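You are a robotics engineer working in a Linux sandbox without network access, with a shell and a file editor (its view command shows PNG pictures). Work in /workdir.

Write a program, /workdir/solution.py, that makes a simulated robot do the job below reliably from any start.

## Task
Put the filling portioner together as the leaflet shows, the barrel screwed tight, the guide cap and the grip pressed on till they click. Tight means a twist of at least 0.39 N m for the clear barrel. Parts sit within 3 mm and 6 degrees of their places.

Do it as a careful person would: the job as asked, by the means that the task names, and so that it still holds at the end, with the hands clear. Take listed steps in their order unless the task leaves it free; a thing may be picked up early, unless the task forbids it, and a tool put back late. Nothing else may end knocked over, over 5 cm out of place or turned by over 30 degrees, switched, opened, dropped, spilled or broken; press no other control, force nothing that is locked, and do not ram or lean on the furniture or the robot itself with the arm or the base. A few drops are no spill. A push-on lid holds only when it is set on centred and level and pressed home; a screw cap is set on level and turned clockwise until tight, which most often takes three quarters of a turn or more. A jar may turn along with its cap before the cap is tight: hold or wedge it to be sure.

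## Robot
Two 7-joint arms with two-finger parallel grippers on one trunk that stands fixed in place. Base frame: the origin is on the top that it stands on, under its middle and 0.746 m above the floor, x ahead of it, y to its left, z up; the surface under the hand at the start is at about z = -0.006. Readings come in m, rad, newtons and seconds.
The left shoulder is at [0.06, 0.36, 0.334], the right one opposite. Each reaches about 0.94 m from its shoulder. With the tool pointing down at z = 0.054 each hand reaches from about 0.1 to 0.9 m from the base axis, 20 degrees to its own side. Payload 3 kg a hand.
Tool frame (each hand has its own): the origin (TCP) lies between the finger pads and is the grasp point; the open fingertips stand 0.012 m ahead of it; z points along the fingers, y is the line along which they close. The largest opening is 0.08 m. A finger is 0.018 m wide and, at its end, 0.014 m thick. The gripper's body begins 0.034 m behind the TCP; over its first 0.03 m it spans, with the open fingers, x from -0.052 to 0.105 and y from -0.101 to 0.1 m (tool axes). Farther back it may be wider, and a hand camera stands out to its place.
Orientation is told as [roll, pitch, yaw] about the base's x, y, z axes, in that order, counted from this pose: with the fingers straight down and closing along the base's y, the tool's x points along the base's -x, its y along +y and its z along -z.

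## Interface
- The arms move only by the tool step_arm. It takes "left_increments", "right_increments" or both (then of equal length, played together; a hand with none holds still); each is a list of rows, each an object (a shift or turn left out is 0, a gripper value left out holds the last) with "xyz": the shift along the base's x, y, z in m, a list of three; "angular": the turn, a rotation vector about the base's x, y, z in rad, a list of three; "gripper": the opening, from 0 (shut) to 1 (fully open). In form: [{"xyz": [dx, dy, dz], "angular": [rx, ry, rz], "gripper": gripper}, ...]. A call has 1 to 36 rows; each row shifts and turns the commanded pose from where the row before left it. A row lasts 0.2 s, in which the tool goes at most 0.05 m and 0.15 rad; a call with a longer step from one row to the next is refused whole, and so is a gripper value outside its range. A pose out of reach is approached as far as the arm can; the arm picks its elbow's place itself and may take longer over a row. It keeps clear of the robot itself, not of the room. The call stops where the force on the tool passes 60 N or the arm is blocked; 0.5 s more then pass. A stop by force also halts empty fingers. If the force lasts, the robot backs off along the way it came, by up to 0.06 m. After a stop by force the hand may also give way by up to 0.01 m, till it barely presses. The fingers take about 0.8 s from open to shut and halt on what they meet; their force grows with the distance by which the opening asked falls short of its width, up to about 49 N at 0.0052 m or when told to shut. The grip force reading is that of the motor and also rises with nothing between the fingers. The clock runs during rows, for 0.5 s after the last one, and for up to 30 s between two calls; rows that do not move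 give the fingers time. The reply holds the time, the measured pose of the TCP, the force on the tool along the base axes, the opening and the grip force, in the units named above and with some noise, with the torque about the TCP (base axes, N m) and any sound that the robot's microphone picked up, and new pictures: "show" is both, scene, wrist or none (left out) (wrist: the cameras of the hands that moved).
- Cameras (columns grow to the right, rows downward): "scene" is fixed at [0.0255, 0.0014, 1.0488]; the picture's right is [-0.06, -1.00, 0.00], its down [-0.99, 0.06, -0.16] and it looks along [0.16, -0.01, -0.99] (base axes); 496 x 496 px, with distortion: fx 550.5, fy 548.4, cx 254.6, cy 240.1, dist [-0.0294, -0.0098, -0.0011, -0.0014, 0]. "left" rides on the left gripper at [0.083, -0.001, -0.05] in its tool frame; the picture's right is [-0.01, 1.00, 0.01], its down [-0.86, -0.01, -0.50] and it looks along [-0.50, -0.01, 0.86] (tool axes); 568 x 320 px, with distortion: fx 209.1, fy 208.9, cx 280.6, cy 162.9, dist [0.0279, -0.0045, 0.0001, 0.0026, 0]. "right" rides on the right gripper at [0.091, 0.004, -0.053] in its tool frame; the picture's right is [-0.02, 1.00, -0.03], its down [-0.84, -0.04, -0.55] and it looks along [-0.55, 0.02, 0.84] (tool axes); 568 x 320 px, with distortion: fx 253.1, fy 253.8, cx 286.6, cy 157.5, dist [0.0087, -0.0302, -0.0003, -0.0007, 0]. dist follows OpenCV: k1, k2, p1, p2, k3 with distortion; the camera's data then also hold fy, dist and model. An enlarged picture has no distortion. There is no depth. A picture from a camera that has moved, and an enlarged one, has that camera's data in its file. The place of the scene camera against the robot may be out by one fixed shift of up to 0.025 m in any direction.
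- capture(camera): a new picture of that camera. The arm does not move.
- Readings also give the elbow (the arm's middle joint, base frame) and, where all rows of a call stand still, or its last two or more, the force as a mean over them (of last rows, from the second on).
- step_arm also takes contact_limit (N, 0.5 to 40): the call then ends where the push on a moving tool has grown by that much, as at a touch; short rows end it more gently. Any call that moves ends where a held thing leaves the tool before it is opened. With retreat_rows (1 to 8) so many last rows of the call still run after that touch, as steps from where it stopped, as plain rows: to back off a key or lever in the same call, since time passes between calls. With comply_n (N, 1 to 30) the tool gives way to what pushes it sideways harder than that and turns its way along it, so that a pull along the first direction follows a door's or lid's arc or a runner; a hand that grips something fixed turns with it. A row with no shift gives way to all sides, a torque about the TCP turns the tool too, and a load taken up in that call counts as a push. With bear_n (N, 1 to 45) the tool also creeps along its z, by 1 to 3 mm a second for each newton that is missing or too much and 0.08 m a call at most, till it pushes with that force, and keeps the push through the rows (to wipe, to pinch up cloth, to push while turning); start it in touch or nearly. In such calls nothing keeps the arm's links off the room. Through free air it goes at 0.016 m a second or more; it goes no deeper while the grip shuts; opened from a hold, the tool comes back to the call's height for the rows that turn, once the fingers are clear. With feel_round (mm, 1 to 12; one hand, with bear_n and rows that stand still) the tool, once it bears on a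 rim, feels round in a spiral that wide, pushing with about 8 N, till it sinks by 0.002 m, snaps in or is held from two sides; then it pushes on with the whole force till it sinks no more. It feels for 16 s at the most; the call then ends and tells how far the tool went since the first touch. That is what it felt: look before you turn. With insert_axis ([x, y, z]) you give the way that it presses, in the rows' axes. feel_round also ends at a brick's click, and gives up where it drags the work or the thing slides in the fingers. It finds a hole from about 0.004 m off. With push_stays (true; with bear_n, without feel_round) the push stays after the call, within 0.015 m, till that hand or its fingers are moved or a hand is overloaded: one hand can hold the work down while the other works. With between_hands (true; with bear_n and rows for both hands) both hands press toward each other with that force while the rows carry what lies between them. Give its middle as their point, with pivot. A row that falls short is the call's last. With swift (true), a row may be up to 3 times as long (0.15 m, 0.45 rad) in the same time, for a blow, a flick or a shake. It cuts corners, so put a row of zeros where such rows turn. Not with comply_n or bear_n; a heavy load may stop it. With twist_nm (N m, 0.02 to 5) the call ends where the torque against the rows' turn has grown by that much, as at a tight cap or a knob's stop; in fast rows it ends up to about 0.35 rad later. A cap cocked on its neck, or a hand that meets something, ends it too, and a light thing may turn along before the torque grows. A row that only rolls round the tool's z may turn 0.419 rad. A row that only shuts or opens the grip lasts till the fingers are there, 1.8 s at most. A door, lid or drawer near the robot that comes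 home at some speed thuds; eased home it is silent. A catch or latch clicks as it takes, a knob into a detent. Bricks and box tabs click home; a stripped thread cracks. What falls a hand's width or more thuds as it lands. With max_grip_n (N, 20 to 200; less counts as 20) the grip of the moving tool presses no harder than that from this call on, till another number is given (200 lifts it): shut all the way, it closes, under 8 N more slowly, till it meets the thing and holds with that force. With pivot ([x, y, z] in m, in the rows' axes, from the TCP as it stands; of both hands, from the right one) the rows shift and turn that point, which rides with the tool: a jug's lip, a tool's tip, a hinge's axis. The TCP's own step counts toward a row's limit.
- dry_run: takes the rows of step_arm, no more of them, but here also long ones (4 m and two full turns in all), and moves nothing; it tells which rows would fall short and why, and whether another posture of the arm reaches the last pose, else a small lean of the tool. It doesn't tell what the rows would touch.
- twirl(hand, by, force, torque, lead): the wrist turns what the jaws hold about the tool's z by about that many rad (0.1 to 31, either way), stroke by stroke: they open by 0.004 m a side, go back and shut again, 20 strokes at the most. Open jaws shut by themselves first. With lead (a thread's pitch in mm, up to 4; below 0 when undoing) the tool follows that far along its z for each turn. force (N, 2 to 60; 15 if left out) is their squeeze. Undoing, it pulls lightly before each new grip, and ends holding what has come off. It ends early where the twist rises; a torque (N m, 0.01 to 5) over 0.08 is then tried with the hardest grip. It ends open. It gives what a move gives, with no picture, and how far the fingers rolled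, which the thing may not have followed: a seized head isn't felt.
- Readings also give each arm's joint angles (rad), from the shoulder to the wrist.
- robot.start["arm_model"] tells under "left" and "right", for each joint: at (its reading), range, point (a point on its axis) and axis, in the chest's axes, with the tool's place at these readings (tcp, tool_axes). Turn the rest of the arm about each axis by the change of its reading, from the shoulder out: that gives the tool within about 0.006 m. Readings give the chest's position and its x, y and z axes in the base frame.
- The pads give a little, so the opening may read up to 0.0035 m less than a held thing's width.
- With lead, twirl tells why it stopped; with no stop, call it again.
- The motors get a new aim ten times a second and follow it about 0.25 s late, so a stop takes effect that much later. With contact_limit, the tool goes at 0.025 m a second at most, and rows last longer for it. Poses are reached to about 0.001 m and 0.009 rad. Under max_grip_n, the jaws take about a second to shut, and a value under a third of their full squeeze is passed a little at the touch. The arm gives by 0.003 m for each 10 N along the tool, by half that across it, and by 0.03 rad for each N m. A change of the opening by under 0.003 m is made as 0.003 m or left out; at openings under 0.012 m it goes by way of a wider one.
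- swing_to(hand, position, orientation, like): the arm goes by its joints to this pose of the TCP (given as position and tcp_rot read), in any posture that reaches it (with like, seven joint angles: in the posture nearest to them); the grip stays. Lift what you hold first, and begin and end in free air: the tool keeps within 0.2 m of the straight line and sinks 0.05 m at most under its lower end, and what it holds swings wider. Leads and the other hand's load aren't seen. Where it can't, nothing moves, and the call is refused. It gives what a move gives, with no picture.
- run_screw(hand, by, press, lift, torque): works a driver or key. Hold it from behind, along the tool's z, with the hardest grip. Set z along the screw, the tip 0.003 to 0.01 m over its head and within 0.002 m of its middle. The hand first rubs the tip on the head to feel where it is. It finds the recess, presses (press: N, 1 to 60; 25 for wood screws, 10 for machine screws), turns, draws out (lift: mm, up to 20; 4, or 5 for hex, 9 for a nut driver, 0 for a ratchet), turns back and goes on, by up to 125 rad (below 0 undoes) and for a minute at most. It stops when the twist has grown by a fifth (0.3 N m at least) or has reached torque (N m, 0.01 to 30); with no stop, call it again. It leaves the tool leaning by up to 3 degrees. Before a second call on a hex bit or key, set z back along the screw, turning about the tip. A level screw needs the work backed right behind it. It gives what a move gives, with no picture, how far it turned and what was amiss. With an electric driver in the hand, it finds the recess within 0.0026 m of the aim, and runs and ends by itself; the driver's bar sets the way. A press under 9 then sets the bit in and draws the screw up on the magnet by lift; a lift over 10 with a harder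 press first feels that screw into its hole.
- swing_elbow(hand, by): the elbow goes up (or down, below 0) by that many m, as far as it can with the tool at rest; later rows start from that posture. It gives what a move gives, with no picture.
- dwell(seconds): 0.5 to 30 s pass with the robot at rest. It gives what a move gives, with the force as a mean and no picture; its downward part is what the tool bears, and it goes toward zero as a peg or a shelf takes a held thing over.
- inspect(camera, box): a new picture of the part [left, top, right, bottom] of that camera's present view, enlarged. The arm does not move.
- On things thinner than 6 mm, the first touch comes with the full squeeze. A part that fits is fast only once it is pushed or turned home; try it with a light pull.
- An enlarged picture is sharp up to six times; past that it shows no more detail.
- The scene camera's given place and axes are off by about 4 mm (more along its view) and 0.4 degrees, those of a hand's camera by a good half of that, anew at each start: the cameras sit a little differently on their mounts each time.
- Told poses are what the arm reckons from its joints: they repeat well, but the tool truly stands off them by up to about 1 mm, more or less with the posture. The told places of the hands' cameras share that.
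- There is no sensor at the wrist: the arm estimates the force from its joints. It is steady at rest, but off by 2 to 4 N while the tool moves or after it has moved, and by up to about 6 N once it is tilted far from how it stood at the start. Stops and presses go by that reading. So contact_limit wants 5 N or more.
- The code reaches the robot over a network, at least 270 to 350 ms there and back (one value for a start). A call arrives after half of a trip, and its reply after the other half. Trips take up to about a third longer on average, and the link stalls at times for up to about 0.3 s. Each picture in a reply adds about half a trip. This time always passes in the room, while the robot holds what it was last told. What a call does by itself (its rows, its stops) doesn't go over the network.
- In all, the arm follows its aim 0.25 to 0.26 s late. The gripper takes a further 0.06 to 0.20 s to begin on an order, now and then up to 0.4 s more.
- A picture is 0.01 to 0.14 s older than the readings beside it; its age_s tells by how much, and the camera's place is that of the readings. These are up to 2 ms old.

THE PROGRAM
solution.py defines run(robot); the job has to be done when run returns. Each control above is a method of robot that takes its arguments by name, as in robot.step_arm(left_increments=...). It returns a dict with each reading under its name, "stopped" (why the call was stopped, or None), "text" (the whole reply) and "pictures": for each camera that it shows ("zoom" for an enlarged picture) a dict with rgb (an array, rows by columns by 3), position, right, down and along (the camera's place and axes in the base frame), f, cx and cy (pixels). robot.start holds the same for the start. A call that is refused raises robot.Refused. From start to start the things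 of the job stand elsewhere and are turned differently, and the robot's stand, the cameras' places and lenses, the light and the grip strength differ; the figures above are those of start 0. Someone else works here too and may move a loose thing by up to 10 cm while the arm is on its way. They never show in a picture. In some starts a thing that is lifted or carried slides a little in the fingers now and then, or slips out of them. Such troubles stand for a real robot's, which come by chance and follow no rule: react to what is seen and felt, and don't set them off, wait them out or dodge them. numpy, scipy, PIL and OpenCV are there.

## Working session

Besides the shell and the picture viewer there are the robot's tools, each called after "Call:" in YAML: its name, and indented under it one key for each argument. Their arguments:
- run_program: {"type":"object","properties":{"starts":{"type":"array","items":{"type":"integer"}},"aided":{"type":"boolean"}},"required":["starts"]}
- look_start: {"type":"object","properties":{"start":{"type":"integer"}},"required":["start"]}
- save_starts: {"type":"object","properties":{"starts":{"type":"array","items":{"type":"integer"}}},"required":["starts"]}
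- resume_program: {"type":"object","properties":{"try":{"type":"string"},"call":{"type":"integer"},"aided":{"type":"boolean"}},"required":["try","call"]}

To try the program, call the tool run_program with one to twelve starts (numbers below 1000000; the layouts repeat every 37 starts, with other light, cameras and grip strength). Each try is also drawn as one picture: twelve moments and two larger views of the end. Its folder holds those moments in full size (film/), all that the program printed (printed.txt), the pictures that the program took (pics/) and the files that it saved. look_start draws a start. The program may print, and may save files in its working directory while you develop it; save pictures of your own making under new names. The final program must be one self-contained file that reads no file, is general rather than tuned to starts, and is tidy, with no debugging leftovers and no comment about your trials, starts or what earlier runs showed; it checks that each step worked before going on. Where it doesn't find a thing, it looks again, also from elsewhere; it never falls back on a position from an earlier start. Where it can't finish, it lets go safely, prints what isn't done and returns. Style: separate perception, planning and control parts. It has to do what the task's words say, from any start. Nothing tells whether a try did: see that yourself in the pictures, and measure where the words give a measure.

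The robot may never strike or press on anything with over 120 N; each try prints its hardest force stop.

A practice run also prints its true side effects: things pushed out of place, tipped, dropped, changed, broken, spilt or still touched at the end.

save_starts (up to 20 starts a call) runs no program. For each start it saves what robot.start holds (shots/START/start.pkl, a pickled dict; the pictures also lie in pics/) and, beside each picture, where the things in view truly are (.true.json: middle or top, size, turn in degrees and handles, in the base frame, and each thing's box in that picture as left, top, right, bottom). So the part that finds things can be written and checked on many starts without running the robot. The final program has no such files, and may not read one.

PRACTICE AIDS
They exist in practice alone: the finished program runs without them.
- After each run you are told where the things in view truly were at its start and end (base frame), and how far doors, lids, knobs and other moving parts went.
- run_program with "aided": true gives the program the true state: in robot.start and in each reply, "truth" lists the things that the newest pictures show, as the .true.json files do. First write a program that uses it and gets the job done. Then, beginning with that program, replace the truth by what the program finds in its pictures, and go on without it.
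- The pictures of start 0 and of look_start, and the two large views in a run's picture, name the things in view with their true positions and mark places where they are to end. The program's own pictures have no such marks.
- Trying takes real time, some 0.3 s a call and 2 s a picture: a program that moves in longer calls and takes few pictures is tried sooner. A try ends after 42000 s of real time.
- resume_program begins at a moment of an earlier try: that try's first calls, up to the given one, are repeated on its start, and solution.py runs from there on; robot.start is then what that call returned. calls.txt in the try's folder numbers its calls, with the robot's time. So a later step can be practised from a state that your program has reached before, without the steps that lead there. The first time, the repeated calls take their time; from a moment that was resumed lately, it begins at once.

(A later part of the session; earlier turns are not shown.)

```bash
cd /workdir && cat src/30_survey.py src/35_measure.py src/38_world.py
```

```text
# ======================================================================================
# Perception: finding the things on the table
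# ======================================================================================

CLEAR = 0.6
PLATE_TOP = 1 * MM


class Overview:
    """A wide picture of the table with its pixels sorted by colour.

    Colours are measured against the table's green and the fingers' light grey, so a colour cast drops out.
    """

    def __init__(self, view):
        self.view = view
        fingers = [view.tool.outward(box_corners(corners)) for corners in finger_boxes(view.gap)]
        self.blind = self.draw(fingers, grow=2) | ndimage.binary_dilation(view.rgb.max(-1) == 0, iterations=2)
        red, green, blue = np.log(cv2.GaussianBlur(view.rgb.astype(np.float32), (0, 0), 0.6) + 8).transpose(2, 0, 1)
        hue = np.dstack([green - red, green - blue])
        x, y, _ = view.on_level(np.dstack(np.indices(red.shape)[::-1]), 0.0).transpose(2, 0, 1)
        below = (abs(x - 0.3) < 0.25) & (abs(y - view.camera.p[1]) < 0.3) & ~self.blind
        below &= hue[..., 0] > np.percentile(hue[below, 0], 85) - 0.1
        tint = hue - np.median(hue[below], 0)
        greenish = (abs(tint[..., 0] - 0.03) < 0.12) & (abs(tint[..., 1]) < 0.08) & ~self.blind
        cloth = cv2.medianBlur(np.uint8(np.where(greenish[..., None], view.rgb, np.median(view.rgb[below], 0))), 71)
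        light = green - np.log(cloth[..., 1] + 8.0)
        self.table = greenish & (light - 3 * tint[..., 0] < 0.42)
        contrast = np.linalg.norm(view.rgb - cloth.astype(np.float32), axis=-1)
        solid = ~self.table & ~self.blind & (contrast > 0.4 * cv2.dilate(contrast, np.ones((5, 5))))
        solid |= ndimage.binary_erosion(~self.table & ~self.blind, iterations=3)
        hue = hue - self._finger_hue(hue)
        masks = {"red": hue[..., 0] < -0.42,
                 "blue": (tint[..., 1] < -0.16) & (tint[..., 0] > 0.0),
                 "yellow": (hue[..., 1] > 0.16) & (abs(hue[..., 0] + 0.17) < 0.25)}
        self.masks = {colour: self._without_holes(mask & solid) for colour, mask in masks.items()}
        plain = ~np.any(list(self.masks.values()), 0)
        masks = {"white": light > 0.3, "black": light < 0.4, "grey": True}
        self.masks.update({colour: plain & self._without_holes(mask & solid & plain) for colour, mask in masks.items()})
        self.things = self._without_holes(solid)

    def _finger_hue(self, hue):
        flank = [(9.5 * MM, side * (self.view.gap / 2 + y * MM), z * MM)
                 for side in (1, -1) for y, z in ((12, 0), (13, -9), (14.5, -12), (16, -15))]
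        pixels = self.view.project(self.view.tool.outward(flank))
        u, v = np.round(pixels[self.view.shows(pixels)]).astype(int).T
        return np.median(hue[v, u], 0)

    def _without_holes(self, mask):
        """Fills the gaps that are no larger than a part's bore."""
        _, labels, stats, _ = cv2.connectedComponentsWithStats(np.uint8(~mask), connectivity=4)
        return mask | (stats[:, cv2.CC_STAT_AREA] < (0.05 * self.view.f / self.view.camera.p[2]) ** 2)[labels]

    def draw(self, pieces, grow=0):
        """The pixels that some convex pieces cover."""
        canvas = np.zeros(self.view.rgb.shape[:2], np.uint8)
        for piece in pieces:
            hull = cv2.convexHull(np.int32(np.round(self.view.project(piece).clip(-2000, 2000))))
            cv2.fillConvexPoly(canvas, hull, 1)
        return cv2.dilate(canvas, np.ones((2 * grow + 1,) * 2)) > 0

    def patches(self, colour):
        """The middle (in pixels) and the area of each patch of a colour. Steel and white are hard to tell apart."""
        found = [cv2.connectedComponentsWithStats(np.uint8(self.masks[name]), connectivity=4)[2:]
                 for name in (("grey", "white") if colour in ("grey", "white") else (colour,))]
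        return (np.concatenate([middles[1:] for _, middles in found]),
                np.concatenate([stats[1:, cv2.CC_STAT_AREA] for stats, _ in found]))

    def likeness(self, body):
        """How well the body's silhouette covers a patch of its colour, 0 to 1; None if it is out of sight."""
        outlines = [self.view.project(body.outward(piece)) for piece in body.shape.pieces]
        pixels = np.concatenate(outlines)
        if not self.view.shows(pixels).all():
            return None
        rim = 2 + int(0.1 * np.ptp(pixels, 0).min())
        low = np.maximum(pixels.min(0).astype(int) - rim, 0)
        high = pixels.max(0).astype(int) + rim + 2
        window = np.s_[low[1]:high[1], low[0]:high[0]]
        seen = np.maximum(self.masks[body.shape.colour][window], 0.6 * self.things[window])
        fine = np.zeros(np.multiply(seen.shape, 4), np.float32)
        for outline in outlines:
            cv2.fillConvexPoly(fine, cv2.convexHull(np.int32(4 * (outline - low + 0.5))), 1.0)
        drawn = cv2.resize(fine, seen.shape[::-1], interpolation=cv2.INTER_AREA)
        if np.sum(drawn * self.blind[window]) > 0.1 * drawn.sum():
            return None
        beside = cv2.dilate(drawn, np.ones((2 * rim + 1,) * 2)) - drawn
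        return np.sum(drawn * seen) / (drawn.sum() + np.sum(beside * seen))


def likeness(body, overviews):
    """The likeness over the pictures that show the body best; a lone picture counts for less."""
    scores = sorted((s for s in (o.likeness(body) for o in overviews) if s is not None), reverse=True)
    scores = scores[:max(2, round(0.75 * len(scores)))]
    return sum(scores) / (len(scores) + 0.15)


def climb(score, values, steps, shares):
    """Improves a score by stepping one value at a time, each round with the next share of the steps."""
    values, best = np.array(values, float), score(values)
    for share in shares:
        for step in share * np.diag(steps)[np.nonzero(steps)]:
            for way in (step, -step):
                while (tried := score(values + way)) > best:
                    values, best = values + way, tried
    return best, values


def on_plate(x, y, margin=0.0):
    """Whether places lie on the plate that an arm stands on."""
    return (x < 0.155 + margin) & (abs(abs(y) - 0.36) < 0.097 + margin)


def under_robot(x, y):
    """Whether places lie under an arm's base or the foot of the camera pole."""
    return (np.hypot(np.maximum(x - 0.06, 0), abs(y) - 0.36) < 0.08) | (np.hypot(np.maximum(x, 0), y) < 0.05)


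def sightings(shape, tilt, overviews, level, scale):
    """The places where some picture has a patch that could be this part, resting at this tilt."""
    places = []
    for overview in overviews:
        view = overview.view
        body = resting(shape, view.camera.p, level, scale, tilt)
        area = overview.draw([body.outward(piece) for piece in shape.pieces]).sum()
        middles, areas = overview.patches(shape.colour)
        for place in view.on_level(middles[(areas > 0.35 * area) & (areas < 2.6 * area)], body.on_axis(shape.bulk)[2]):
            if not -0.2 < place[0] < 0.9 or abs(place[1]) > 1.2 or under_robot(*place[:2]):
                continue
            near = [group for group in places if np.linalg.norm(group[0] - place) < 0.7 * shape.radius]
            near[0].append(place) if near else places.append([place])
    return [np.median(group, 0) for group in places]


def find_things(shapes, overviews, level, scale, known=(), tilts=np.s_[:1]):
    """The best place for each of the shapes that can be found."""
    options = []
    for shape in shapes:
        for tilt in shape.tilts[tilts]:
            def body_at(values):
                return resting(shape, values[:2], level, values[3], tilt, values[2])

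            def score(values):
                return likeness(body_at(values), overviews)

            turned = bool(len(shape.blocks) or 0.1 < tilt < 3.0)
            for x, y, _ in sightings(shape, tilt, overviews, level, scale):
                first = max((np.array([x, y, yaw, scale]) for yaw in np.arange(12 if turned else 1) * np.pi / 6), key=score)
                if score(first) < 0.35:
                    continue
                steps = [4 * MM, 4 * MM, 0.12 * turned, 0.03 * (shape is STAND)]
                best, values = max((climb(score, first + [0, 0, about_face, 0], steps, (1, 0.5, 0.5, 0.25)[:2 + 2 * turned])
                                    for about_face in (0, np.pi)[:1 + turned]), key=lambda result: result[0])
                options.append((best, body_at(values)))
    return assign(options, known)


def assign(options, known):
    """From (likeness, body) pairs, one body of each shape at each place. The clearest claim goes first."""
    def clash(a, b):
        return a.distance(b.outward(np.outer([0, 0.5, 1], b.shape.height * UP))).min() < 5 * MM

    def claim(option):
        rivals = [score for score, body in options if body.shape is option[1].shape and not clash(option[1], body)]
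        return 2 * option[0] - max(rivals, default=0.45)

    chosen = []
    while options := [(score, body) for score, body in options if score > 0.45
                      and not any(taken.shape is body.shape or clash(taken, body) for taken in (*known, *chosen))]:
        chosen.append(max(options, key=claim)[1])
    return {body.shape: body for body in chosen}


class Surroundings:
    """All that is neither the robot nor a part: the walls, and a map of how high things stand on the table.

    Space is free where some picture shows the table through it. With no pictures, little is taken to be free.
    """

    CORNER = np.array([-0.25, -1.1])
    CELLS = (192, 384)
    CELL = 0.006
    LAYER = 0.01
    TALLEST = 0.32
    LEAFLET = np.array([0.192, 0.418, 0.264])

    def __init__(self, overviews=(), level=0.0, bodies=()):
        self.level = level
        self.places = self.CORNER + self.CELL * np.dstack(np.indices(self.CELLS))
        if overviews:
            bare = self._bare_table(overviews, bodies)
            outline = np.r_[self.places[ndimage.binary_opening(bare, iterations=2)], [(-0.05, 0.5), (-0.05, -0.5)]]
        else:
            outline = box_corners([(-0.05, -0.52), (0.68, 0.52)])
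        sides = ConvexHull(outline).equations
        self.walls = sides[sides[:, 0] > -0.35]
        self.on_table = np.all(self.places @ sides[:, :2].T + sides[:, 2] < -2 * self.CELL, -1)
        x, y = self.places.transpose(2, 0, 1)
        self.on_table &= ~on_plate(x, y, 15 * MM) & ~ndimage.binary_dilation(under_robot(x, y), iterations=6)
        if overviews:
            self.heights = np.minimum(self._carve(overviews, self.on_table & ~bare), self._leaflet(bare))
        else:
            self.heights = self.TALLEST * (self.places[..., 0] > 0.3)
        self.field = self._distance_field()

    def _spread(self, view, mask, height=0.0):
        """A mask of a picture, laid on the map's cells at some height over the table."""
        cell_to_ray = np.c_[self.CELL * np.eye(3)[:, [1, 0]], np.r_[self.CORNER, self.level + height] - view.camera.p]
        lens = np.array([[view.f, 0, view.centre[0]], [0, view.f, view.centre[1]], [0, 0, 1]])
        return cv2.warpPerspective(np.uint8(mask), lens @ view.camera.R.T @ cell_to_ray, self.CELLS[::-1],
                                   flags=cv2.INTER_NEAREST | cv2.WARP_INVERSE_MAP) > 0

    def _bare_table(self, overviews, bodies):
        """The cells that are seen to be table, or that only a known part hides."""
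        seen, behind_part, behind_other = np.zeros((3, *self.CELLS), bool)
        pieces = [body.outward(piece) for body in bodies for piece in body.shape.pieces]
        for overview in overviews:
            parts = overview.draw(pieces, grow=3) & ~overview.blind
            seen |= self._spread(overview.view, overview.table)
            behind_part |= self._spread(overview.view, parts)
            behind_other |= self._spread(overview.view, ~parts & ~overview.blind)
        under_part = np.zeros(self.CELLS, np.uint8)
        for piece in pieces:
            cv2.fillConvexPoly(under_part, cv2.convexHull(np.int32((piece[:, :2] - self.CORNER)[:, ::-1] / self.CELL + 0.5)), 1)
        return seen | behind_part & ~behind_other | ndimage.binary_dilation(under_part, iterations=2)

    def _carve(self, overviews, taken):
        """Carving leaves a pointed roof on a flat top; on small things that roof is cut off."""
        heights = np.zeros(self.CELLS)
        taken = ndimage.binary_opening(ndimage.binary_closing(taken) & (self.places[..., 0] > 0.06), np.ones((3, 3)))
        things, count = ndimage.label(taken)
        for height in np.arange(self.LAYER, self.TALLEST + 1e-6, self.LAYER):
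            heights[taken] = height
            through = np.any([self._spread(overview.view, overview.table, height) for overview in overviews], 0)
            taken &= ndimage.binary_closing(~through)
        for thing in (things == k + 1 for k in range(count)):
            if np.ptp(self.places[thing], axis=0).max() < 0.22:
                heights[thing] = np.percentile(heights[thing], 35)
        return heights

    def _leaflet(self, bare):
        """A bound on the heights: the leaflet's front slopes back, which no picture from above can show."""
        best, bound = 1.5, np.full(self.CELLS, np.inf)
        near = self.CELL * (np.dstack(np.indices((61, 101))) - (30, 50))
        for yaw, scale in itertools.product(np.linspace(-0.3, 0.3, 21), np.linspace(0.91, 1.09, 7)):
            depth, width, height = scale * self.LEAFLET
            axes = turn(yaw * UP)[:2, :2]
            x, y = (near @ axes).transpose(2, 0, 1)
            outside = np.maximum(-x - depth / 2, abs(y) - width / 2)
            rim, foot = ((x < 0) & (abs(outside - middle) < 0.007) for middle in (0.007, -0.007))
            score = 1 + cv2.filter2D(np.float32(bare), -1, rim / rim.sum() - foot / foot.sum())
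            if score.max() > best:
                best = score.max()
                x, y = ((self.places - self.places.reshape(-1, 2)[score.argmax()]) @ axes).transpose(2, 0, 1)
                tent = np.clip(1 + (x + 0.008) / (depth / 2), 0, 1.08) * height
                bound = np.where((x > -depth / 2 - 0.01) & (abs(y) < width / 2 + 0.02), tent, np.inf)
        return bound

    def _distance_field(self):
        layers = np.arange(0, self.TALLEST + 0.15, self.LAYER, dtype=np.float32)
        squares = np.ones((len(layers), *self.CELLS), np.float32)
        for k, height in enumerate(layers[layers <= self.heights.max() + self.LAYER / 2]):
            free = np.uint8(self.heights <= max(height - self.LAYER / 2, 0))
            beside = np.maximum(cv2.distanceTransform(free, cv2.DIST_L2, 5).clip(0, 200) - 0.5, 0) * self.CELL
            squares[k:] = np.minimum(squares[k:], beside ** 2 + (layers[k:, None, None] - height) ** 2)
        return np.sqrt(squares)

    def to_walls(self, points):
        return -np.max(points[..., :2] @ self.walls[:, :2].T + self.walls[:, 2], -1)

    def to_clutter(self, points):
        cells = np.concatenate([(points[..., 2:] - self.level) / self.LAYER, (points[..., :2] - self.CORNER) / self.CELL], -1)
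        return ndimage.map_coordinates(self.field, np.moveaxis(cells, -1, 0), order=1, mode="nearest")

# ======================================================================================
# Perception: measuring from close up
# ======================================================================================

SEEN, WELL_SEEN = 0.5, 0.72


def camera_offset(views):
    """How far a hand's camera sits from its told place (tool axes), from close-ups of its own fingers."""
    tool, gap = views[0].tool, views[0].gap
    fingers = [Body(FINGER, tool @ Pose(np.array([0, side * gap / 2, 0]), np.diag([1.0, side, 1.0])), 1.0) for side in (1, -1)]

    def scenes(offset):
        return [(replace(view, tool=None, camera=view.camera.shifted(tool.R @ offset)), fingers, ()) for view in views]

    return EdgeFitter(scenes, np.zeros(3), [3 * MM] * 3).search([9 * MM] * 3, [21] * 3).refine()


def locate(bodies, views, reach, lift, growth, load=None, screens=(), sway=1e-6):
    """Fits bodies that stand together, within reach of where they are expected.

    Their height may be off by about lift, their size by the share growth, their tilt by sway.
    Returns the fitted bodies and the fit.
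    """
    pivot = bodies[-1].middle

    def placed(values):
        R, grown = turn(values[4:]), 1 + values[3]
        return [Body(b.shape, Pose(pivot + values[:3] + grown * R @ (b.pose.p - pivot), R @ b.pose.R), grown * b.scale)
                for b in bodies]

    def scenes(values):
        return [(view, placed(values), screens if load is None else [*screens, load.moved(view.tool)]) for view in views]

    lying = bodies[-1].lying
    fitter = EdgeFitter(scenes, np.zeros(7), [reach, reach, lift, growth, sway, sway, 0.1 if lying else 1e-6])
    fitter.search([reach, reach, 2 * lift], [25, 25, 5])
    fit = fitter.refine((1.5, 1.0, 1.0, 0.7, 0.5, 0.35, 0.25, 0.2, 0.15)[0 if lying else 2:])
    return placed(fit.values), fit


def locate_load(load, views):
    """Fits a held body, given in the tool frame; it may have slid and turned between the pads."""
    def placed(values):
        return load.moved(Pose(values[[0, 2, 1]], turn([values[4], values[3], 0.0])))

    def scenes(values):
        return [(view, [placed(values).moved(view.tool)], ()) for view in views]

    fitter = EdgeFitter(scenes, np.zeros(5), [3 * MM, 3 * MM, 0.3 * MM, 0.05, 0.005])
    fit = fitter.search([8 * MM, 8 * MM], [21, 21]).refine((1.0, 0.7, 0.5, 0.35, 0.25, 0.2, 0.15))
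    return placed(fit.values), fit


class World:
    """What is known of the table: the loose parts, the stand with what is on it, and all else.

    All parts share one scale and stand on one level; each close look improves both.
    """

    def __init__(self):
        self.level, self.level_error = -4 * MM, 5 * MM
        self.scale, self.scale_error = 1.0, 0.02
        self.surroundings = Surroundings(level=self.level)
        self.loose = {}
        self.stack = []

    @property
    def bodies(self):
        return [*self.stack, *self.loose.values()]

    @property
    def top(self):
        return max(body.top for body in self.stack)

    def on_stack(self, shape):
        return self.stack[1 + PARTS.index(shape)]

    def seat(self, step, above=0.0):
        stand = self.stack[0]
        return Body(step.shape, Pose(stand.on_axis(step.seat + above), np.eye(3)), stand.scale)

    def move_stack(self, before, after):
        """Shifts and sizes the whole stack as one of its bodies was."""
        growth = after.scale / before.scale
        self.stack = [Body(body.shape, Pose(after.pose.p + growth * (body.pose.p - before.pose.p), body.pose.R), after.scale)
                      for body in self.stack]

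    def take_in(self, overviews):
        """Finds the things anew in some wide pictures, keeping those that haven't moved. True if none is missing."""
        stand = find_things([STAND], overviews, self.level, self.scale).get(STAND)
        if stand and not self.stack:
            self.scale = stand.scale / 1.025
            self.stack = [replace(stand, scale=self.scale)]
        elif stand and np.linalg.norm(stand.pose.p - self.stack[0].pose.p) > 8 * MM:
            self.stack = [body.moved(stand.pose @ self.stack[0].pose.inverse()) for body in self.stack]
        wanted, loose = PARTS[len(self.stack[1:]):], self.loose
        for tilts in (np.s_[:1], np.s_[:]):
            loose = {shape: body for shape, body in loose.items() if likeness(body, overviews) > CLEAR}
            missing = [shape for shape in wanted if shape not in loose]
            loose |= find_things(missing, overviews, self.level, self.scale, [*self.stack, *loose.values()], tilts)
        self.loose = loose
        self.surroundings = Surroundings(overviews, self.level, self.bodies)
        return stand is not None and len(loose) == len(wanted)

    def _on_table(self, body):
        body = replace(body, scale=self.scale)
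        return replace(body, pose=body.pose.shifted((self.level - body.bottom) * UP))

    def learn(self, body):
        """Takes in the close measurement of a loose part."""
        trust = self.level_error ** 2 / (self.level_error ** 2 + (0.8 * MM) ** 2)
        self.level = self.surroundings.level = self.level + trust * (body.bottom - self.level)
        self.scale += trust * (body.scale - self.scale)
        self.level_error = max(self.level_error * np.sqrt(1 - trust), 0.5 * MM)
        self.scale_error = max(self.scale_error * np.sqrt(1 - trust), 0.003)
        self.loose[body.shape] = body
        self.loose = {shape: self._on_table(body) for shape, body in self.loose.items()}
        self.move_stack(self.stack[0], self._on_table(self.stack[0]))
```

```bash
cd /workdir && cat src/45_space.py src/50_plan.py
```

```text
# ======================================================================================
# Planning: free space and routes
# ======================================================================================

PARKED = np.array([0.0, -0.5, 0.0, 1.6, 0.0, 2.0, 0.0])

# Balls (x, y, z, radius in mm) round the right arm's base and links, from its shoulder with all joints at zero.
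BASE_BALLS = [(0, 0, -300, 88), (0, 0, -240, 82), (-70, 0, -290, 90)]
LINK_BALLS = [[(0, -80, 0, 60), (0, -30, 0, 60), (0, 0, -70, 60), (0, 0, -120, 62), (0, 0, -170, 62)],
              [(0, 30, 0, 60), (0, 80, 0, 60), (0, 20, 65, 60), (0, 0, 120, 60), (0, 0, 170, 60)],
              [(0, 0, 216, 60), (20, 15, 260, 55), (80, 60, 316, 55), (80, 20, 316, 55)],
              [(2, 0, 411, 60), (82, -20, 316, 55), (82, -60, 316, 55), (25, -20, 365, 55)],
              [(0, 55, 700, 60), (0, 75, 700, 60), (0, 0, 480, 60), (0, 35, 525, 55), (0, 65, 570, 42), (0, 90, 630, 40)],
              [(0, 0, 700, 52), (-80, 0, 710, 52), (-80, 0, 665, 54)],
              [(-88, 0, 770, 50), (-88, -60, 787, 32), (-88, 45, 787, 25)]]
# Balls in the tool frame: round the hand's back, its body and its camera, and round its palm.
HAND_BALLS = [(-34, 0, -70, 24), *((0, y, -84, 33) for y in range(-72, 73, 36)),
              (58, 0, -90, 18), (86, -8, -72, 23), (86, 8, -72, 23)]
PALM_BALLS = [(0, y, -57, 24) for y in range(-81, 82, 27)]
POLE_BALLS = [(0, 0, -15, 55), (-20, 0, 40, 42), (-28, 0, 85, 44)] + [(-60, 0, z, 35) for z in range(130, 1100, 40)]


def balls(rows):
    return np.array(rows, float) * MM


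def points_as_balls(points):
    return np.c_[points, np.zeros(len(points))]


class Figure:
    """The balls that cover one arm, its hand and what that holds."""

    def __init__(self, arm, gap, load=None):
        mirror = [1, -np.sign(arm.shoulder[1]), 1, 1]
        self.arm = arm
        self.base = balls(BASE_BALLS) * mirror + np.r_[arm.shoulder, 0]
        links = [balls(rows) * mirror + np.r_[arm.shoulder, 0] for rows in LINK_BALLS]
        jaws = [box_corners(box) for box in finger_boxes(gap)]
        if load is not None:
            jaws += [load.outward(piece[::2]) for piece in load.shape.pieces]
        jaws = np.r_[balls(PALM_BALLS), points_as_balls(np.unique(np.concatenate(jaws).round(3), axis=0))]
        self.on_tool = np.r_[balls(HAND_BALLS), jaws]
        links[6] = np.r_[links[6], np.c_[arm.tool.outward(self.on_tool[:, :3]), self.on_tool[:, 3]]]
        self.link = np.repeat(np.arange(7), [len(rows) for rows in links])
        self.at_zero, self.radii = np.concatenate(links)[:, :3], np.concatenate(links)[:, 3]
        self.jaw_count = len(jaws)

    def centres(self, postures):
        R, t = self.arm.links(postures)
        return np.einsum("nbij,bj->nbi", R[:, self.link], self.at_zero) + t[:, self.link]

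    def standing(self, posture):
        """All the balls that have some size, at one posture."""
        return np.r_[self.base, np.c_[self.centres([posture])[0], self.radii][self.radii > 0]]


class Space:
    """Tells how much room one arm has. The jaws and their load may touch the bodies named as work.

    The robot keeps some way from itself, and more with the back of a hand. Other things may at worst be brushed.
    """

    KEPT, KEPT_FROM_BACK, BRUSH = 7 * MM, 14 * MM, 3 * MM

    def __init__(self, figure, other_arm, surroundings, bodies, work=()):
        self.figure, self.arm, self.surroundings, self.bodies, self.work = figure, figure.arm, surroundings, bodies, work
        self.fixed = np.r_[other_arm, balls(POLE_BALLS)]
        self.own = np.r_[figure.base, [np.r_[self.arm.shoulder - drop * UP, 0.065] for drop in (0.07, 0.12, 0.17)]]

    @staticmethod
    def _to_balls(centres, others):
        return (cdist(centres.reshape(-1, 3), others[:, :3]) - others[:, 3]).min(1).reshape(centres.shape[:2])

    def _gaps(self, centres, radii):
        """For each row of balls, ending with the tool's: the room to the table and the room to all else."""
        tool = np.s_[:, -len(self.figure.on_tool):]
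        room = np.minimum(self.surroundings.to_walls(centres), self.surroundings.to_clutter(centres))
        for body in (*self.bodies, *self.work):
            near = np.linalg.norm(centres - body.middle, axis=-1) < 0.17 + radii
            if any(body is piece for piece in self.work):
                near[:, -self.figure.jaw_count:] = False
            if near.any():
                room[near] = np.minimum(room[near], body.distance(centres[near]))
        to_robot = self._to_balls(centres, self.fixed)
        to_robot[tool] = np.minimum(to_robot[tool], self._to_balls(centres[tool], self.own))
        to_robot[tool][:, 0] -= self.KEPT_FROM_BACK
        room = np.minimum(room + self.BRUSH, to_robot - self.KEPT) - 1.1 * radii
        floor = np.where(on_plate(centres[..., 0], centres[..., 1]), PLATE_TOP, self.surroundings.level)
        return np.min(centres[..., 2] - floor - 1.15 * radii, 1), room.min(1)

    def tool_room(self, poses):
        on_tool = self.figure.on_tool
        return self._gaps(np.array([pose.outward(on_tool[:, :3]) for pose in poses]), on_tool[:, 3])

    def room(self, postures):
        centres, radii, link = self.figure.centres(postures), self.figure.radii, self.figure.link
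        to_table, to_rest = self._gaps(centres, radii)
        upper, lower = link < 3, (link > 4) & (radii > 0)
        apart = np.linalg.norm(centres[:, upper, None] - centres[:, None, lower], axis=-1)
        return to_table, np.minimum(to_rest, np.min(apart - radii[upper, None] - radii[lower], (1, 2)))


class Router:
    """Finds a way between two postures that keeps some room to everything; near its ends less will do."""

    def __init__(self, space, start, goal, room):
        self.space, self.ends, self.room = space, np.array([start, goal]), room
        self.room_at_ends = np.minimum(*space.room(self.ends))

    def _advance(self, start, end):
        """The farthest posture that is freely reached on the straight way in joint space."""
        rough = self.space.figure.centres(np.linspace(start, end, 5))
        length = np.linalg.norm(np.diff(rough, axis=0), axis=-1).max(1).sum()
        way = np.linspace(start, end, int(length / 0.02) + 2)
        for first in range(1, len(way), 12):
            part = way[first:first + 12]
            wanted = np.minimum(np.min(self.room_at_ends + 0.04 * cdist(part, self.ends), 1) - 3 * MM, self.room)
            tight = np.minimum(*self.space.room(part)) < wanted
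            if tight.any():
                return way[max(first + tight.argmax() - 2, 0)]
        return end

    def _grow(self, ways, aim):
        way = min(ways, key=lambda way: np.linalg.norm(way[-1] - aim))
        ways.append(way + [self._advance(way[-1], aim)])
        return ways[-1][-1]

    def _shortened(self, way):
        route, ahead = way[:1], way[1:]
        while ahead:
            k = next((k for k in range(len(ahead) - 1, 0, -1) if self._advance(route[-1], ahead[k]) is ahead[k]), 0)
            route, ahead = route + [ahead[k]], ahead[k + 1:]
        for k, share in itertools.product(list(range(1, len(route) - 1)) * 2, (0.6, 0.3, 0.15)):
            via = route[k] + share * ((route[k - 1] + route[k + 1]) / 2 - route[k])
            if self._advance(route[k - 1], via) is via and self._advance(route[k + 1], via) is via:
                route[k] = via
        return route[1:]

    def route(self, tries):
        """The postures to swing through, the goal last, or None. Two trees of ways grow from the ends till they meet."""
        start, goal = self.ends
        if self._advance(start, goal) is goal:
            return [goal]
        random, trees = np.random.default_rng(0), ([[start]], [[goal]])
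        for k in range(tries):
            share, lift, scatter = random.random(3)
            aim = start + np.clip(1.8 * share - 0.4, 0, 1) * (goal - start)
            aim += lift * (PARKED - aim) * [0, 1, 1, 1, 1, 1, 0] + scatter * min(k / 30, 1) * random.normal(size=7)
            reached = self._grow(trees[k % 2], aim.clip(*(self.space.arm.limits + [0.12, -0.12]).T))
            if self._grow(trees[1 - k % 2], reached) is reached:
                return self._shortened(trees[0][-1] + trees[1][-1][-2::-1])
        return None


def plan_route(space, start, goal):
    routes = (Router(space, start, goal, room).route(tries) for room, tries in ((0.03, 150), (0.018, 300), (0.009, 900)))
    return next(filter(None, routes), None)


# ======================================================================================
# Planning: grasps and transfers
# ======================================================================================

@dataclass(frozen=True)
class Station:
    """A straight approach: tool poses from the touch outward, and the posture at the outermost."""
    hand: str
    poses: list
    posture: np.ndarray
    cost: float


@dataclass(frozen=True)
class Transfer:
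    """One pick and one place with the same hand, which takes a body to the target."""
    pick: Station
    place: Station
    target: Body
    seated: bool
    cost: float


def opening(step, scale):
    """The gap between the fingers as they come down round a part."""
    return min(2 * step.radius * scale + 16 * MM, 0.08)


def finger_reach(R):
    """How far the fingertips stand below the TCP."""
    return 9 * MM * abs(R[2, 0]) - 12 * MM * R[2, 2]


def finger_lift(pose, level):
    """How far a tool pose must be raised for the fingers to stay off the table."""
    return max(0.0, level + 1.5 * MM + finger_reach(pose.R) - pose.p[2])


def grasp_pose(step, body, R):
    """The tool pose with these axes that holds a body, whether that stands or lies."""
    pose = Pose(body.on_axis(step.tip) + body.axis * max(finger_reach(body.pose.R.T @ R), 9 * MM), R)
    return pose.shifted(finger_lift(pose, body.bottom) * (UP - body.axis * [0.5, 0.5, 0.0]))


def as_held(step, body, tool):
    """A body in the tool frame, once the fingers have centred and squared it."""
    load = body.moved(tool.inverse())
    load = load.moved(Pose(np.zeros(3), turn_onto(load.axis, load.axis * [1, 0, 1])))
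    return replace(load, pose=load.pose.shifted([0, -load.on_axis(step.tip)[1], 0]))


class Planner:
    """Chooses hands, grasps and postures. The arm that doesn't work is taken to be parked."""

    YAWS = np.arange(24) * np.pi / 12
    LEANS = (0.0, 0.2, -0.2, 0.4, -0.4, 0.6, -0.59, 0.75, 0.9)
    # Ways in to a grasp: how much steeper than along the fingers, and how long.
    WAYS_IN = ((0.0, 0.105), (2.0, 0.105), (-0.5, 0.09), (0.0, 0.065), (20.0, 0.065))
    EASY = 4.0

    def __init__(self, arms):
        self.arms = arms
        self.failures = []

    def space(self, world, hand, gap, load=None, work=(), without=None, other_posture=PARKED):
        other_arm = Figure(self.arms[other(hand)], 0.08).standing(other_posture)
        bodies = [body for body in world.bodies if body.shape is not without and not any(body is w for w in work)]
        return Space(Figure(self.arms[hand], gap, load), other_arm, world.surroundings, bodies, work)

    def shun(self, station):
        """Makes approaches like this one dearer, so that another is tried."""
        self.failures.append(station)

    def _shunning(self, hand, pose):
        return sum(2 * np.exp(np.trace(failed.poses[0].R.T @ pose.R) - 3) for failed in self.failures
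                   if failed.hand == hand and np.linalg.norm(failed.poses[0].p - pose.p) < 0.015)

    @staticmethod
    def _strain(arm, postures):
        slack = arm.slack(postures)
        return 10 * np.sum(np.maximum(0, 0.35 - slack) ** 2, 1) + abs(postures) @ [0.1, 0, 0.5, 0, 0.3, 0, 0.02]

    def _cost(self, space, postures):
        to_table, to_rest = space.room(postures)
        free = (np.minimum(to_table, to_rest) > 0) & (space.arm.slack(postures).min(1) > 0.08)
        return np.where(free, self._strain(space.arm, postures) + 7 * np.exp(-abs(to_rest) / 0.007), np.inf)

    def station(self, hand, space, approaches):
        """The cheapest of some approaches that the arm can follow freely, or None."""
        room = np.minimum(*space.tool_room([pose for poses in approaches for pose in poses]))
        approaches = list(itertools.compress(approaches, room.reshape(len(approaches), -1).min(1) > 0))
        options = []
        for poses in approaches:
            postures = space.arm.postures(poses[0], 0.04)
            ranks = np.argsort(self._strain(space.arm, postures))
            chosen = np.unique(np.linspace(0, 0.95, 6 + 60 // len(approaches)) ** 2 * len(ranks) // 1).astype(int)
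            options += [(poses, postures[ranks[k]]) for k in chosen[:len(ranks)]]
        if not options:
            return None
        extra = np.array([self._shunning(hand, poses[0]) + 2 * abs(poses[0].R[2, 1]) for poses, _ in options])
        costs = self._cost(space, np.array([posture for _, posture in options])) + extra
        best = Station(hand, None, None, np.inf)
        for tried, k in enumerate(np.argsort(costs)):
            if costs[k] + 0.1 * (tried + 1) >= best.cost:
                break
            poses, posture = options[k]
            path = space.arm.follow(posture, poses)
            if path is not None and (cost := self._cost(space, path).max() + extra[k]) < best.cost:
                best = Station(hand, poses, path[-1], cost)
        return best if best.poses else None

    def posture_for(self, world, hand, poses, gap=0.08):
        """A free posture for the cheapest of some tool poses, or None."""
        station = self.station(hand, self.space(world, hand, gap), [[pose] for pose in poses])
        return None if station is None else station.posture

    @staticmethod
    def _from_above(pose, rise):
        """An approach straight down. A leaning tool begins it a little aside, where its camera sees what is below."""
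        aside = -0.07 * pose.R[2, 0] * np.cross(UP, pose.R[:, 1])
        return [pose.shifted(h * UP) for h in np.linspace(0, rise, 3)] + [pose.shifted((rise + 0.06) * UP + aside)]

    def _pick(self, world, hand, step, body, touches):
        space = self.space(world, hand, opening(step, body.scale), work=[body], without=step.shape)
        for steeper, length in self.WAYS_IN:
            backs = np.r_[0, np.linspace(0.035, length, 3)]
            approaches = [[pose.shifted(back * unit(steeper * UP - pose.R[:, 2])) for back in backs] for pose in touches]
            if station := self.station(hand, space, approaches):
                return station
        return None

    def _place(self, world, hand, step, load, target, seated):
        work = world.stack if seated else []
        space = self.space(world, hand, opening(step, load.scale), load, work, without=step.shape)
        rise = max([body.top - target.pose.p[2] for body in work] + [0.0]) + 12 * MM
        rolls = self.YAWS
        if target.lying:
            closing = target.pose.R @ load.pose.R[1]
            rolls = angle_about(target.axis, closing, np.cross(UP, target.axis)) + np.array([0, np.pi])
        touches = [target.pose @ Pose(np.zeros(3), turn(roll * UP)) @ load.pose.inverse() for roll in rolls]
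        touches = [pose.shifted(finger_lift(pose, world.level) * UP) for pose in touches]
        return self.station(hand, space, [self._from_above(pose, rise) for pose in touches])

    def _grasps(self, step, body):
        """Groups of tool poses that hold a body alike, each with a price for being awkward.

        In a tight spot, a standing part is taken off its middle, and a long one that lies is taken askew or lower down.
        """
        if not body.lying:
            for lean, off in [(lean, 0.0) for lean in self.LEANS] + [(-0.59, 5 * MM), (0.9, 5 * MM), (-0.59, 10 * MM)]:
                poses = [grasp_pose(step, body, tool_axes(yaw, lean)) for yaw in self.YAWS]
                yield off / (3 * MM), [pose.shifted(-off * unit(pose.R[:, 2] * [1, 1, 0])) for pose in poses]
            return
        kinds = [(lean, 0.0, 0.0) for lean in self.LEANS[::-1]]
        if step.shape.long:
            kinds += [(0.0, skew, lower) for skew in (0.0, 0.4, -0.4) for lower in (0.0, 0.5) if skew or lower]
        for (lean, skew, lower), flip in itertools.product(kinds, (0, np.pi)):
            axes = [turn(roll * body.axis) @ tool_axes(body.yaw + flip + skew, lean) for roll in (0.0, 0.22, -0.22)]
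            yield 4 * abs(skew) + lower, [grasp_pose(step, body, R).shifted(-lower * step.tip * body.axis) for R in axes]

    def transfers(self, world, step, body, targets, seated=False):
        """For each target that one pick and one place can bring the body to: the cheapest way."""
        groups, picks = list(self._grasps(step, body)), {}
        steepest = 1.7 if not seated else 0.65 if step.shape.long else 1.05
        for target in targets:
            best = Transfer(None, None, target, seated, np.inf)
            for (k, (price, touches)), hand in itertools.product(enumerate(groups), HANDS):
                slant = abs(angle_between(-touches[0].R[:, 2], body.axis) - target.tilt)
                price += slant * (2.5 if seated else 0.5)
                if slant > steepest or price + 0.2 > best.cost:
                    continue
                if (k, hand) not in picks:
                    picks[k, hand] = self._pick(world, hand, step, body, touches)
                pick = picks[k, hand]
                if pick and pick.cost + price < best.cost:
                    place = self._place(world, hand, step, as_held(step, body, pick.poses[0]), target, seated)
                    if place and (cost := pick.cost + place.cost + price) < best.cost:
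                        best = Transfer(pick, place, target, seated, cost)
            if best.pick:
                yield best

    @staticmethod
    def _free_spots(world, shape):
        """Some bare places on the table with room round them, the handiest first."""
        surroundings = world.surroundings
        places = surroundings.places[::3, ::3][ndimage.binary_erosion(surroundings.on_table, iterations=12)[::3, ::3]]
        points = np.c_[places, np.full(len(places), surroundings.level)]
        room = np.min([body.distance(points) for body in world.bodies if body.shape is not shape]
                      + [surroundings.to_clutter(points)], 0)
        merit = np.where(room > 0.06, np.minimum(room, 0.1) - 0.15 * np.linalg.norm(places - [0.33, 0.0], axis=1), -np.inf)
        spots = []
        while len(spots) < 8 and np.isfinite(merit.max()):
            spots.append(places[merit.argmax()])
            merit[np.linalg.norm(places - spots[-1], axis=1) < 0.1] = -np.inf
        return spots

    def _stops(self, world, shape, tilt):
        """Where a part can be put down: standing, and lying at some tilt."""
        spots, level = self._free_spots(world, shape), world.level + MM
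        return ([resting(shape, spot, level, world.scale) for spot in spots],
                [resting(shape, spot, level, world.scale, tilt, yaw) for spot in spots[:3] for yaw in self.YAWS[::4]])

    def putting_aside(self, world, hand, step, load):
        for target in itertools.chain(*self._stops(world, step.shape, np.pi / 2)):
            if place := self._place(world, hand, step, load, target, False):
                return Transfer(None, place, target, False, place.cost)
        return None

    def next_transfer(self, world, step, body, stops=2):
        """The first move on a part's way to its seat, with the cost of the whole way.

        Stops on the table serve to turn the part over, to stand it up, to get a better hold or to change hands.
        """
        direct = next(self.transfers(world, step, body, [world.seat(step, step.fall)], seated=True), None)
        limit = direct.cost if direct else np.inf
        if limit < self.EASY:
            return direct
        kinds = self._stops(world, step.shape, body.tilt if body.lying else np.radians(94))
        for targets in kinds[:stops if body.tilt > 0.5 else min(stops, 1)]:
            for transfer in sorted(itertools.islice(self.transfers(world, step, body, targets), 8), key=lambda t: t.cost):
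                if transfer.cost + 2 > limit:
                    break
                onward = self.next_transfer(world, step, transfer.target, int(transfer.target.lying))
                if onward and (cost := transfer.cost + onward.cost + 1.5) < limit:
                    return replace(transfer, cost=cost)
        return direct

    def viewing(self, world, body):
        """The station from which a hand's camera has a close view of a body."""
        axes = [tool_axes(yaw, lean) for yaw in self.YAWS[::2] for lean in (0.0, -0.3)]
        poses = [[Pose(body.middle - back * R[:, 2], R)] for R in axes for back in (0.17, 0.25)]
        return self._either_hand(world, 0.08, poses)

    def twisting(self, world, step):
        """The station with the longest free stroke round a part of the stack; its first pose is the stroke's end."""
        body = world.on_stack(step.shape)
        for stroke in (2.4, 1.6, 1.0, 0.5):
            approaches = []
            for yaw in self.YAWS:
                turns = [grasp_pose(step, body, tool_axes(yaw - a)) for a in np.linspace(stroke, 0, 9)]
                approaches.append(turns + self._from_above(turns[-1], 0.045)[1:])
            if station := self._either_hand(world, opening(step, world.scale), approaches, world.stack):
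                return station, stroke
        return None, 0.0

    def pressing(self, world, gap):
        """The station from which the fingertips press on top of the stack."""
        top = world.stack[-1].on_axis(world.stack[-1].shape.height)
        for lean in self.LEANS:
            axes = [tool_axes(yaw, lean) for yaw in self.YAWS]
            touches = [Pose(top - R @ [-9 * MM * np.sign(lean), 0, 12 * MM], R) for R in axes]
            if station := self._either_hand(world, gap, [self._from_above(pose, 0.045) for pose in touches], world.stack):
                return station
        return None

    def _either_hand(self, world, gap, approaches, work=()):
        stations = [self.station(hand, self.space(world, hand, gap, work=work), approaches) for hand in HANDS]
        return min(filter(None, stations), key=lambda station: station.cost, default=None)
```

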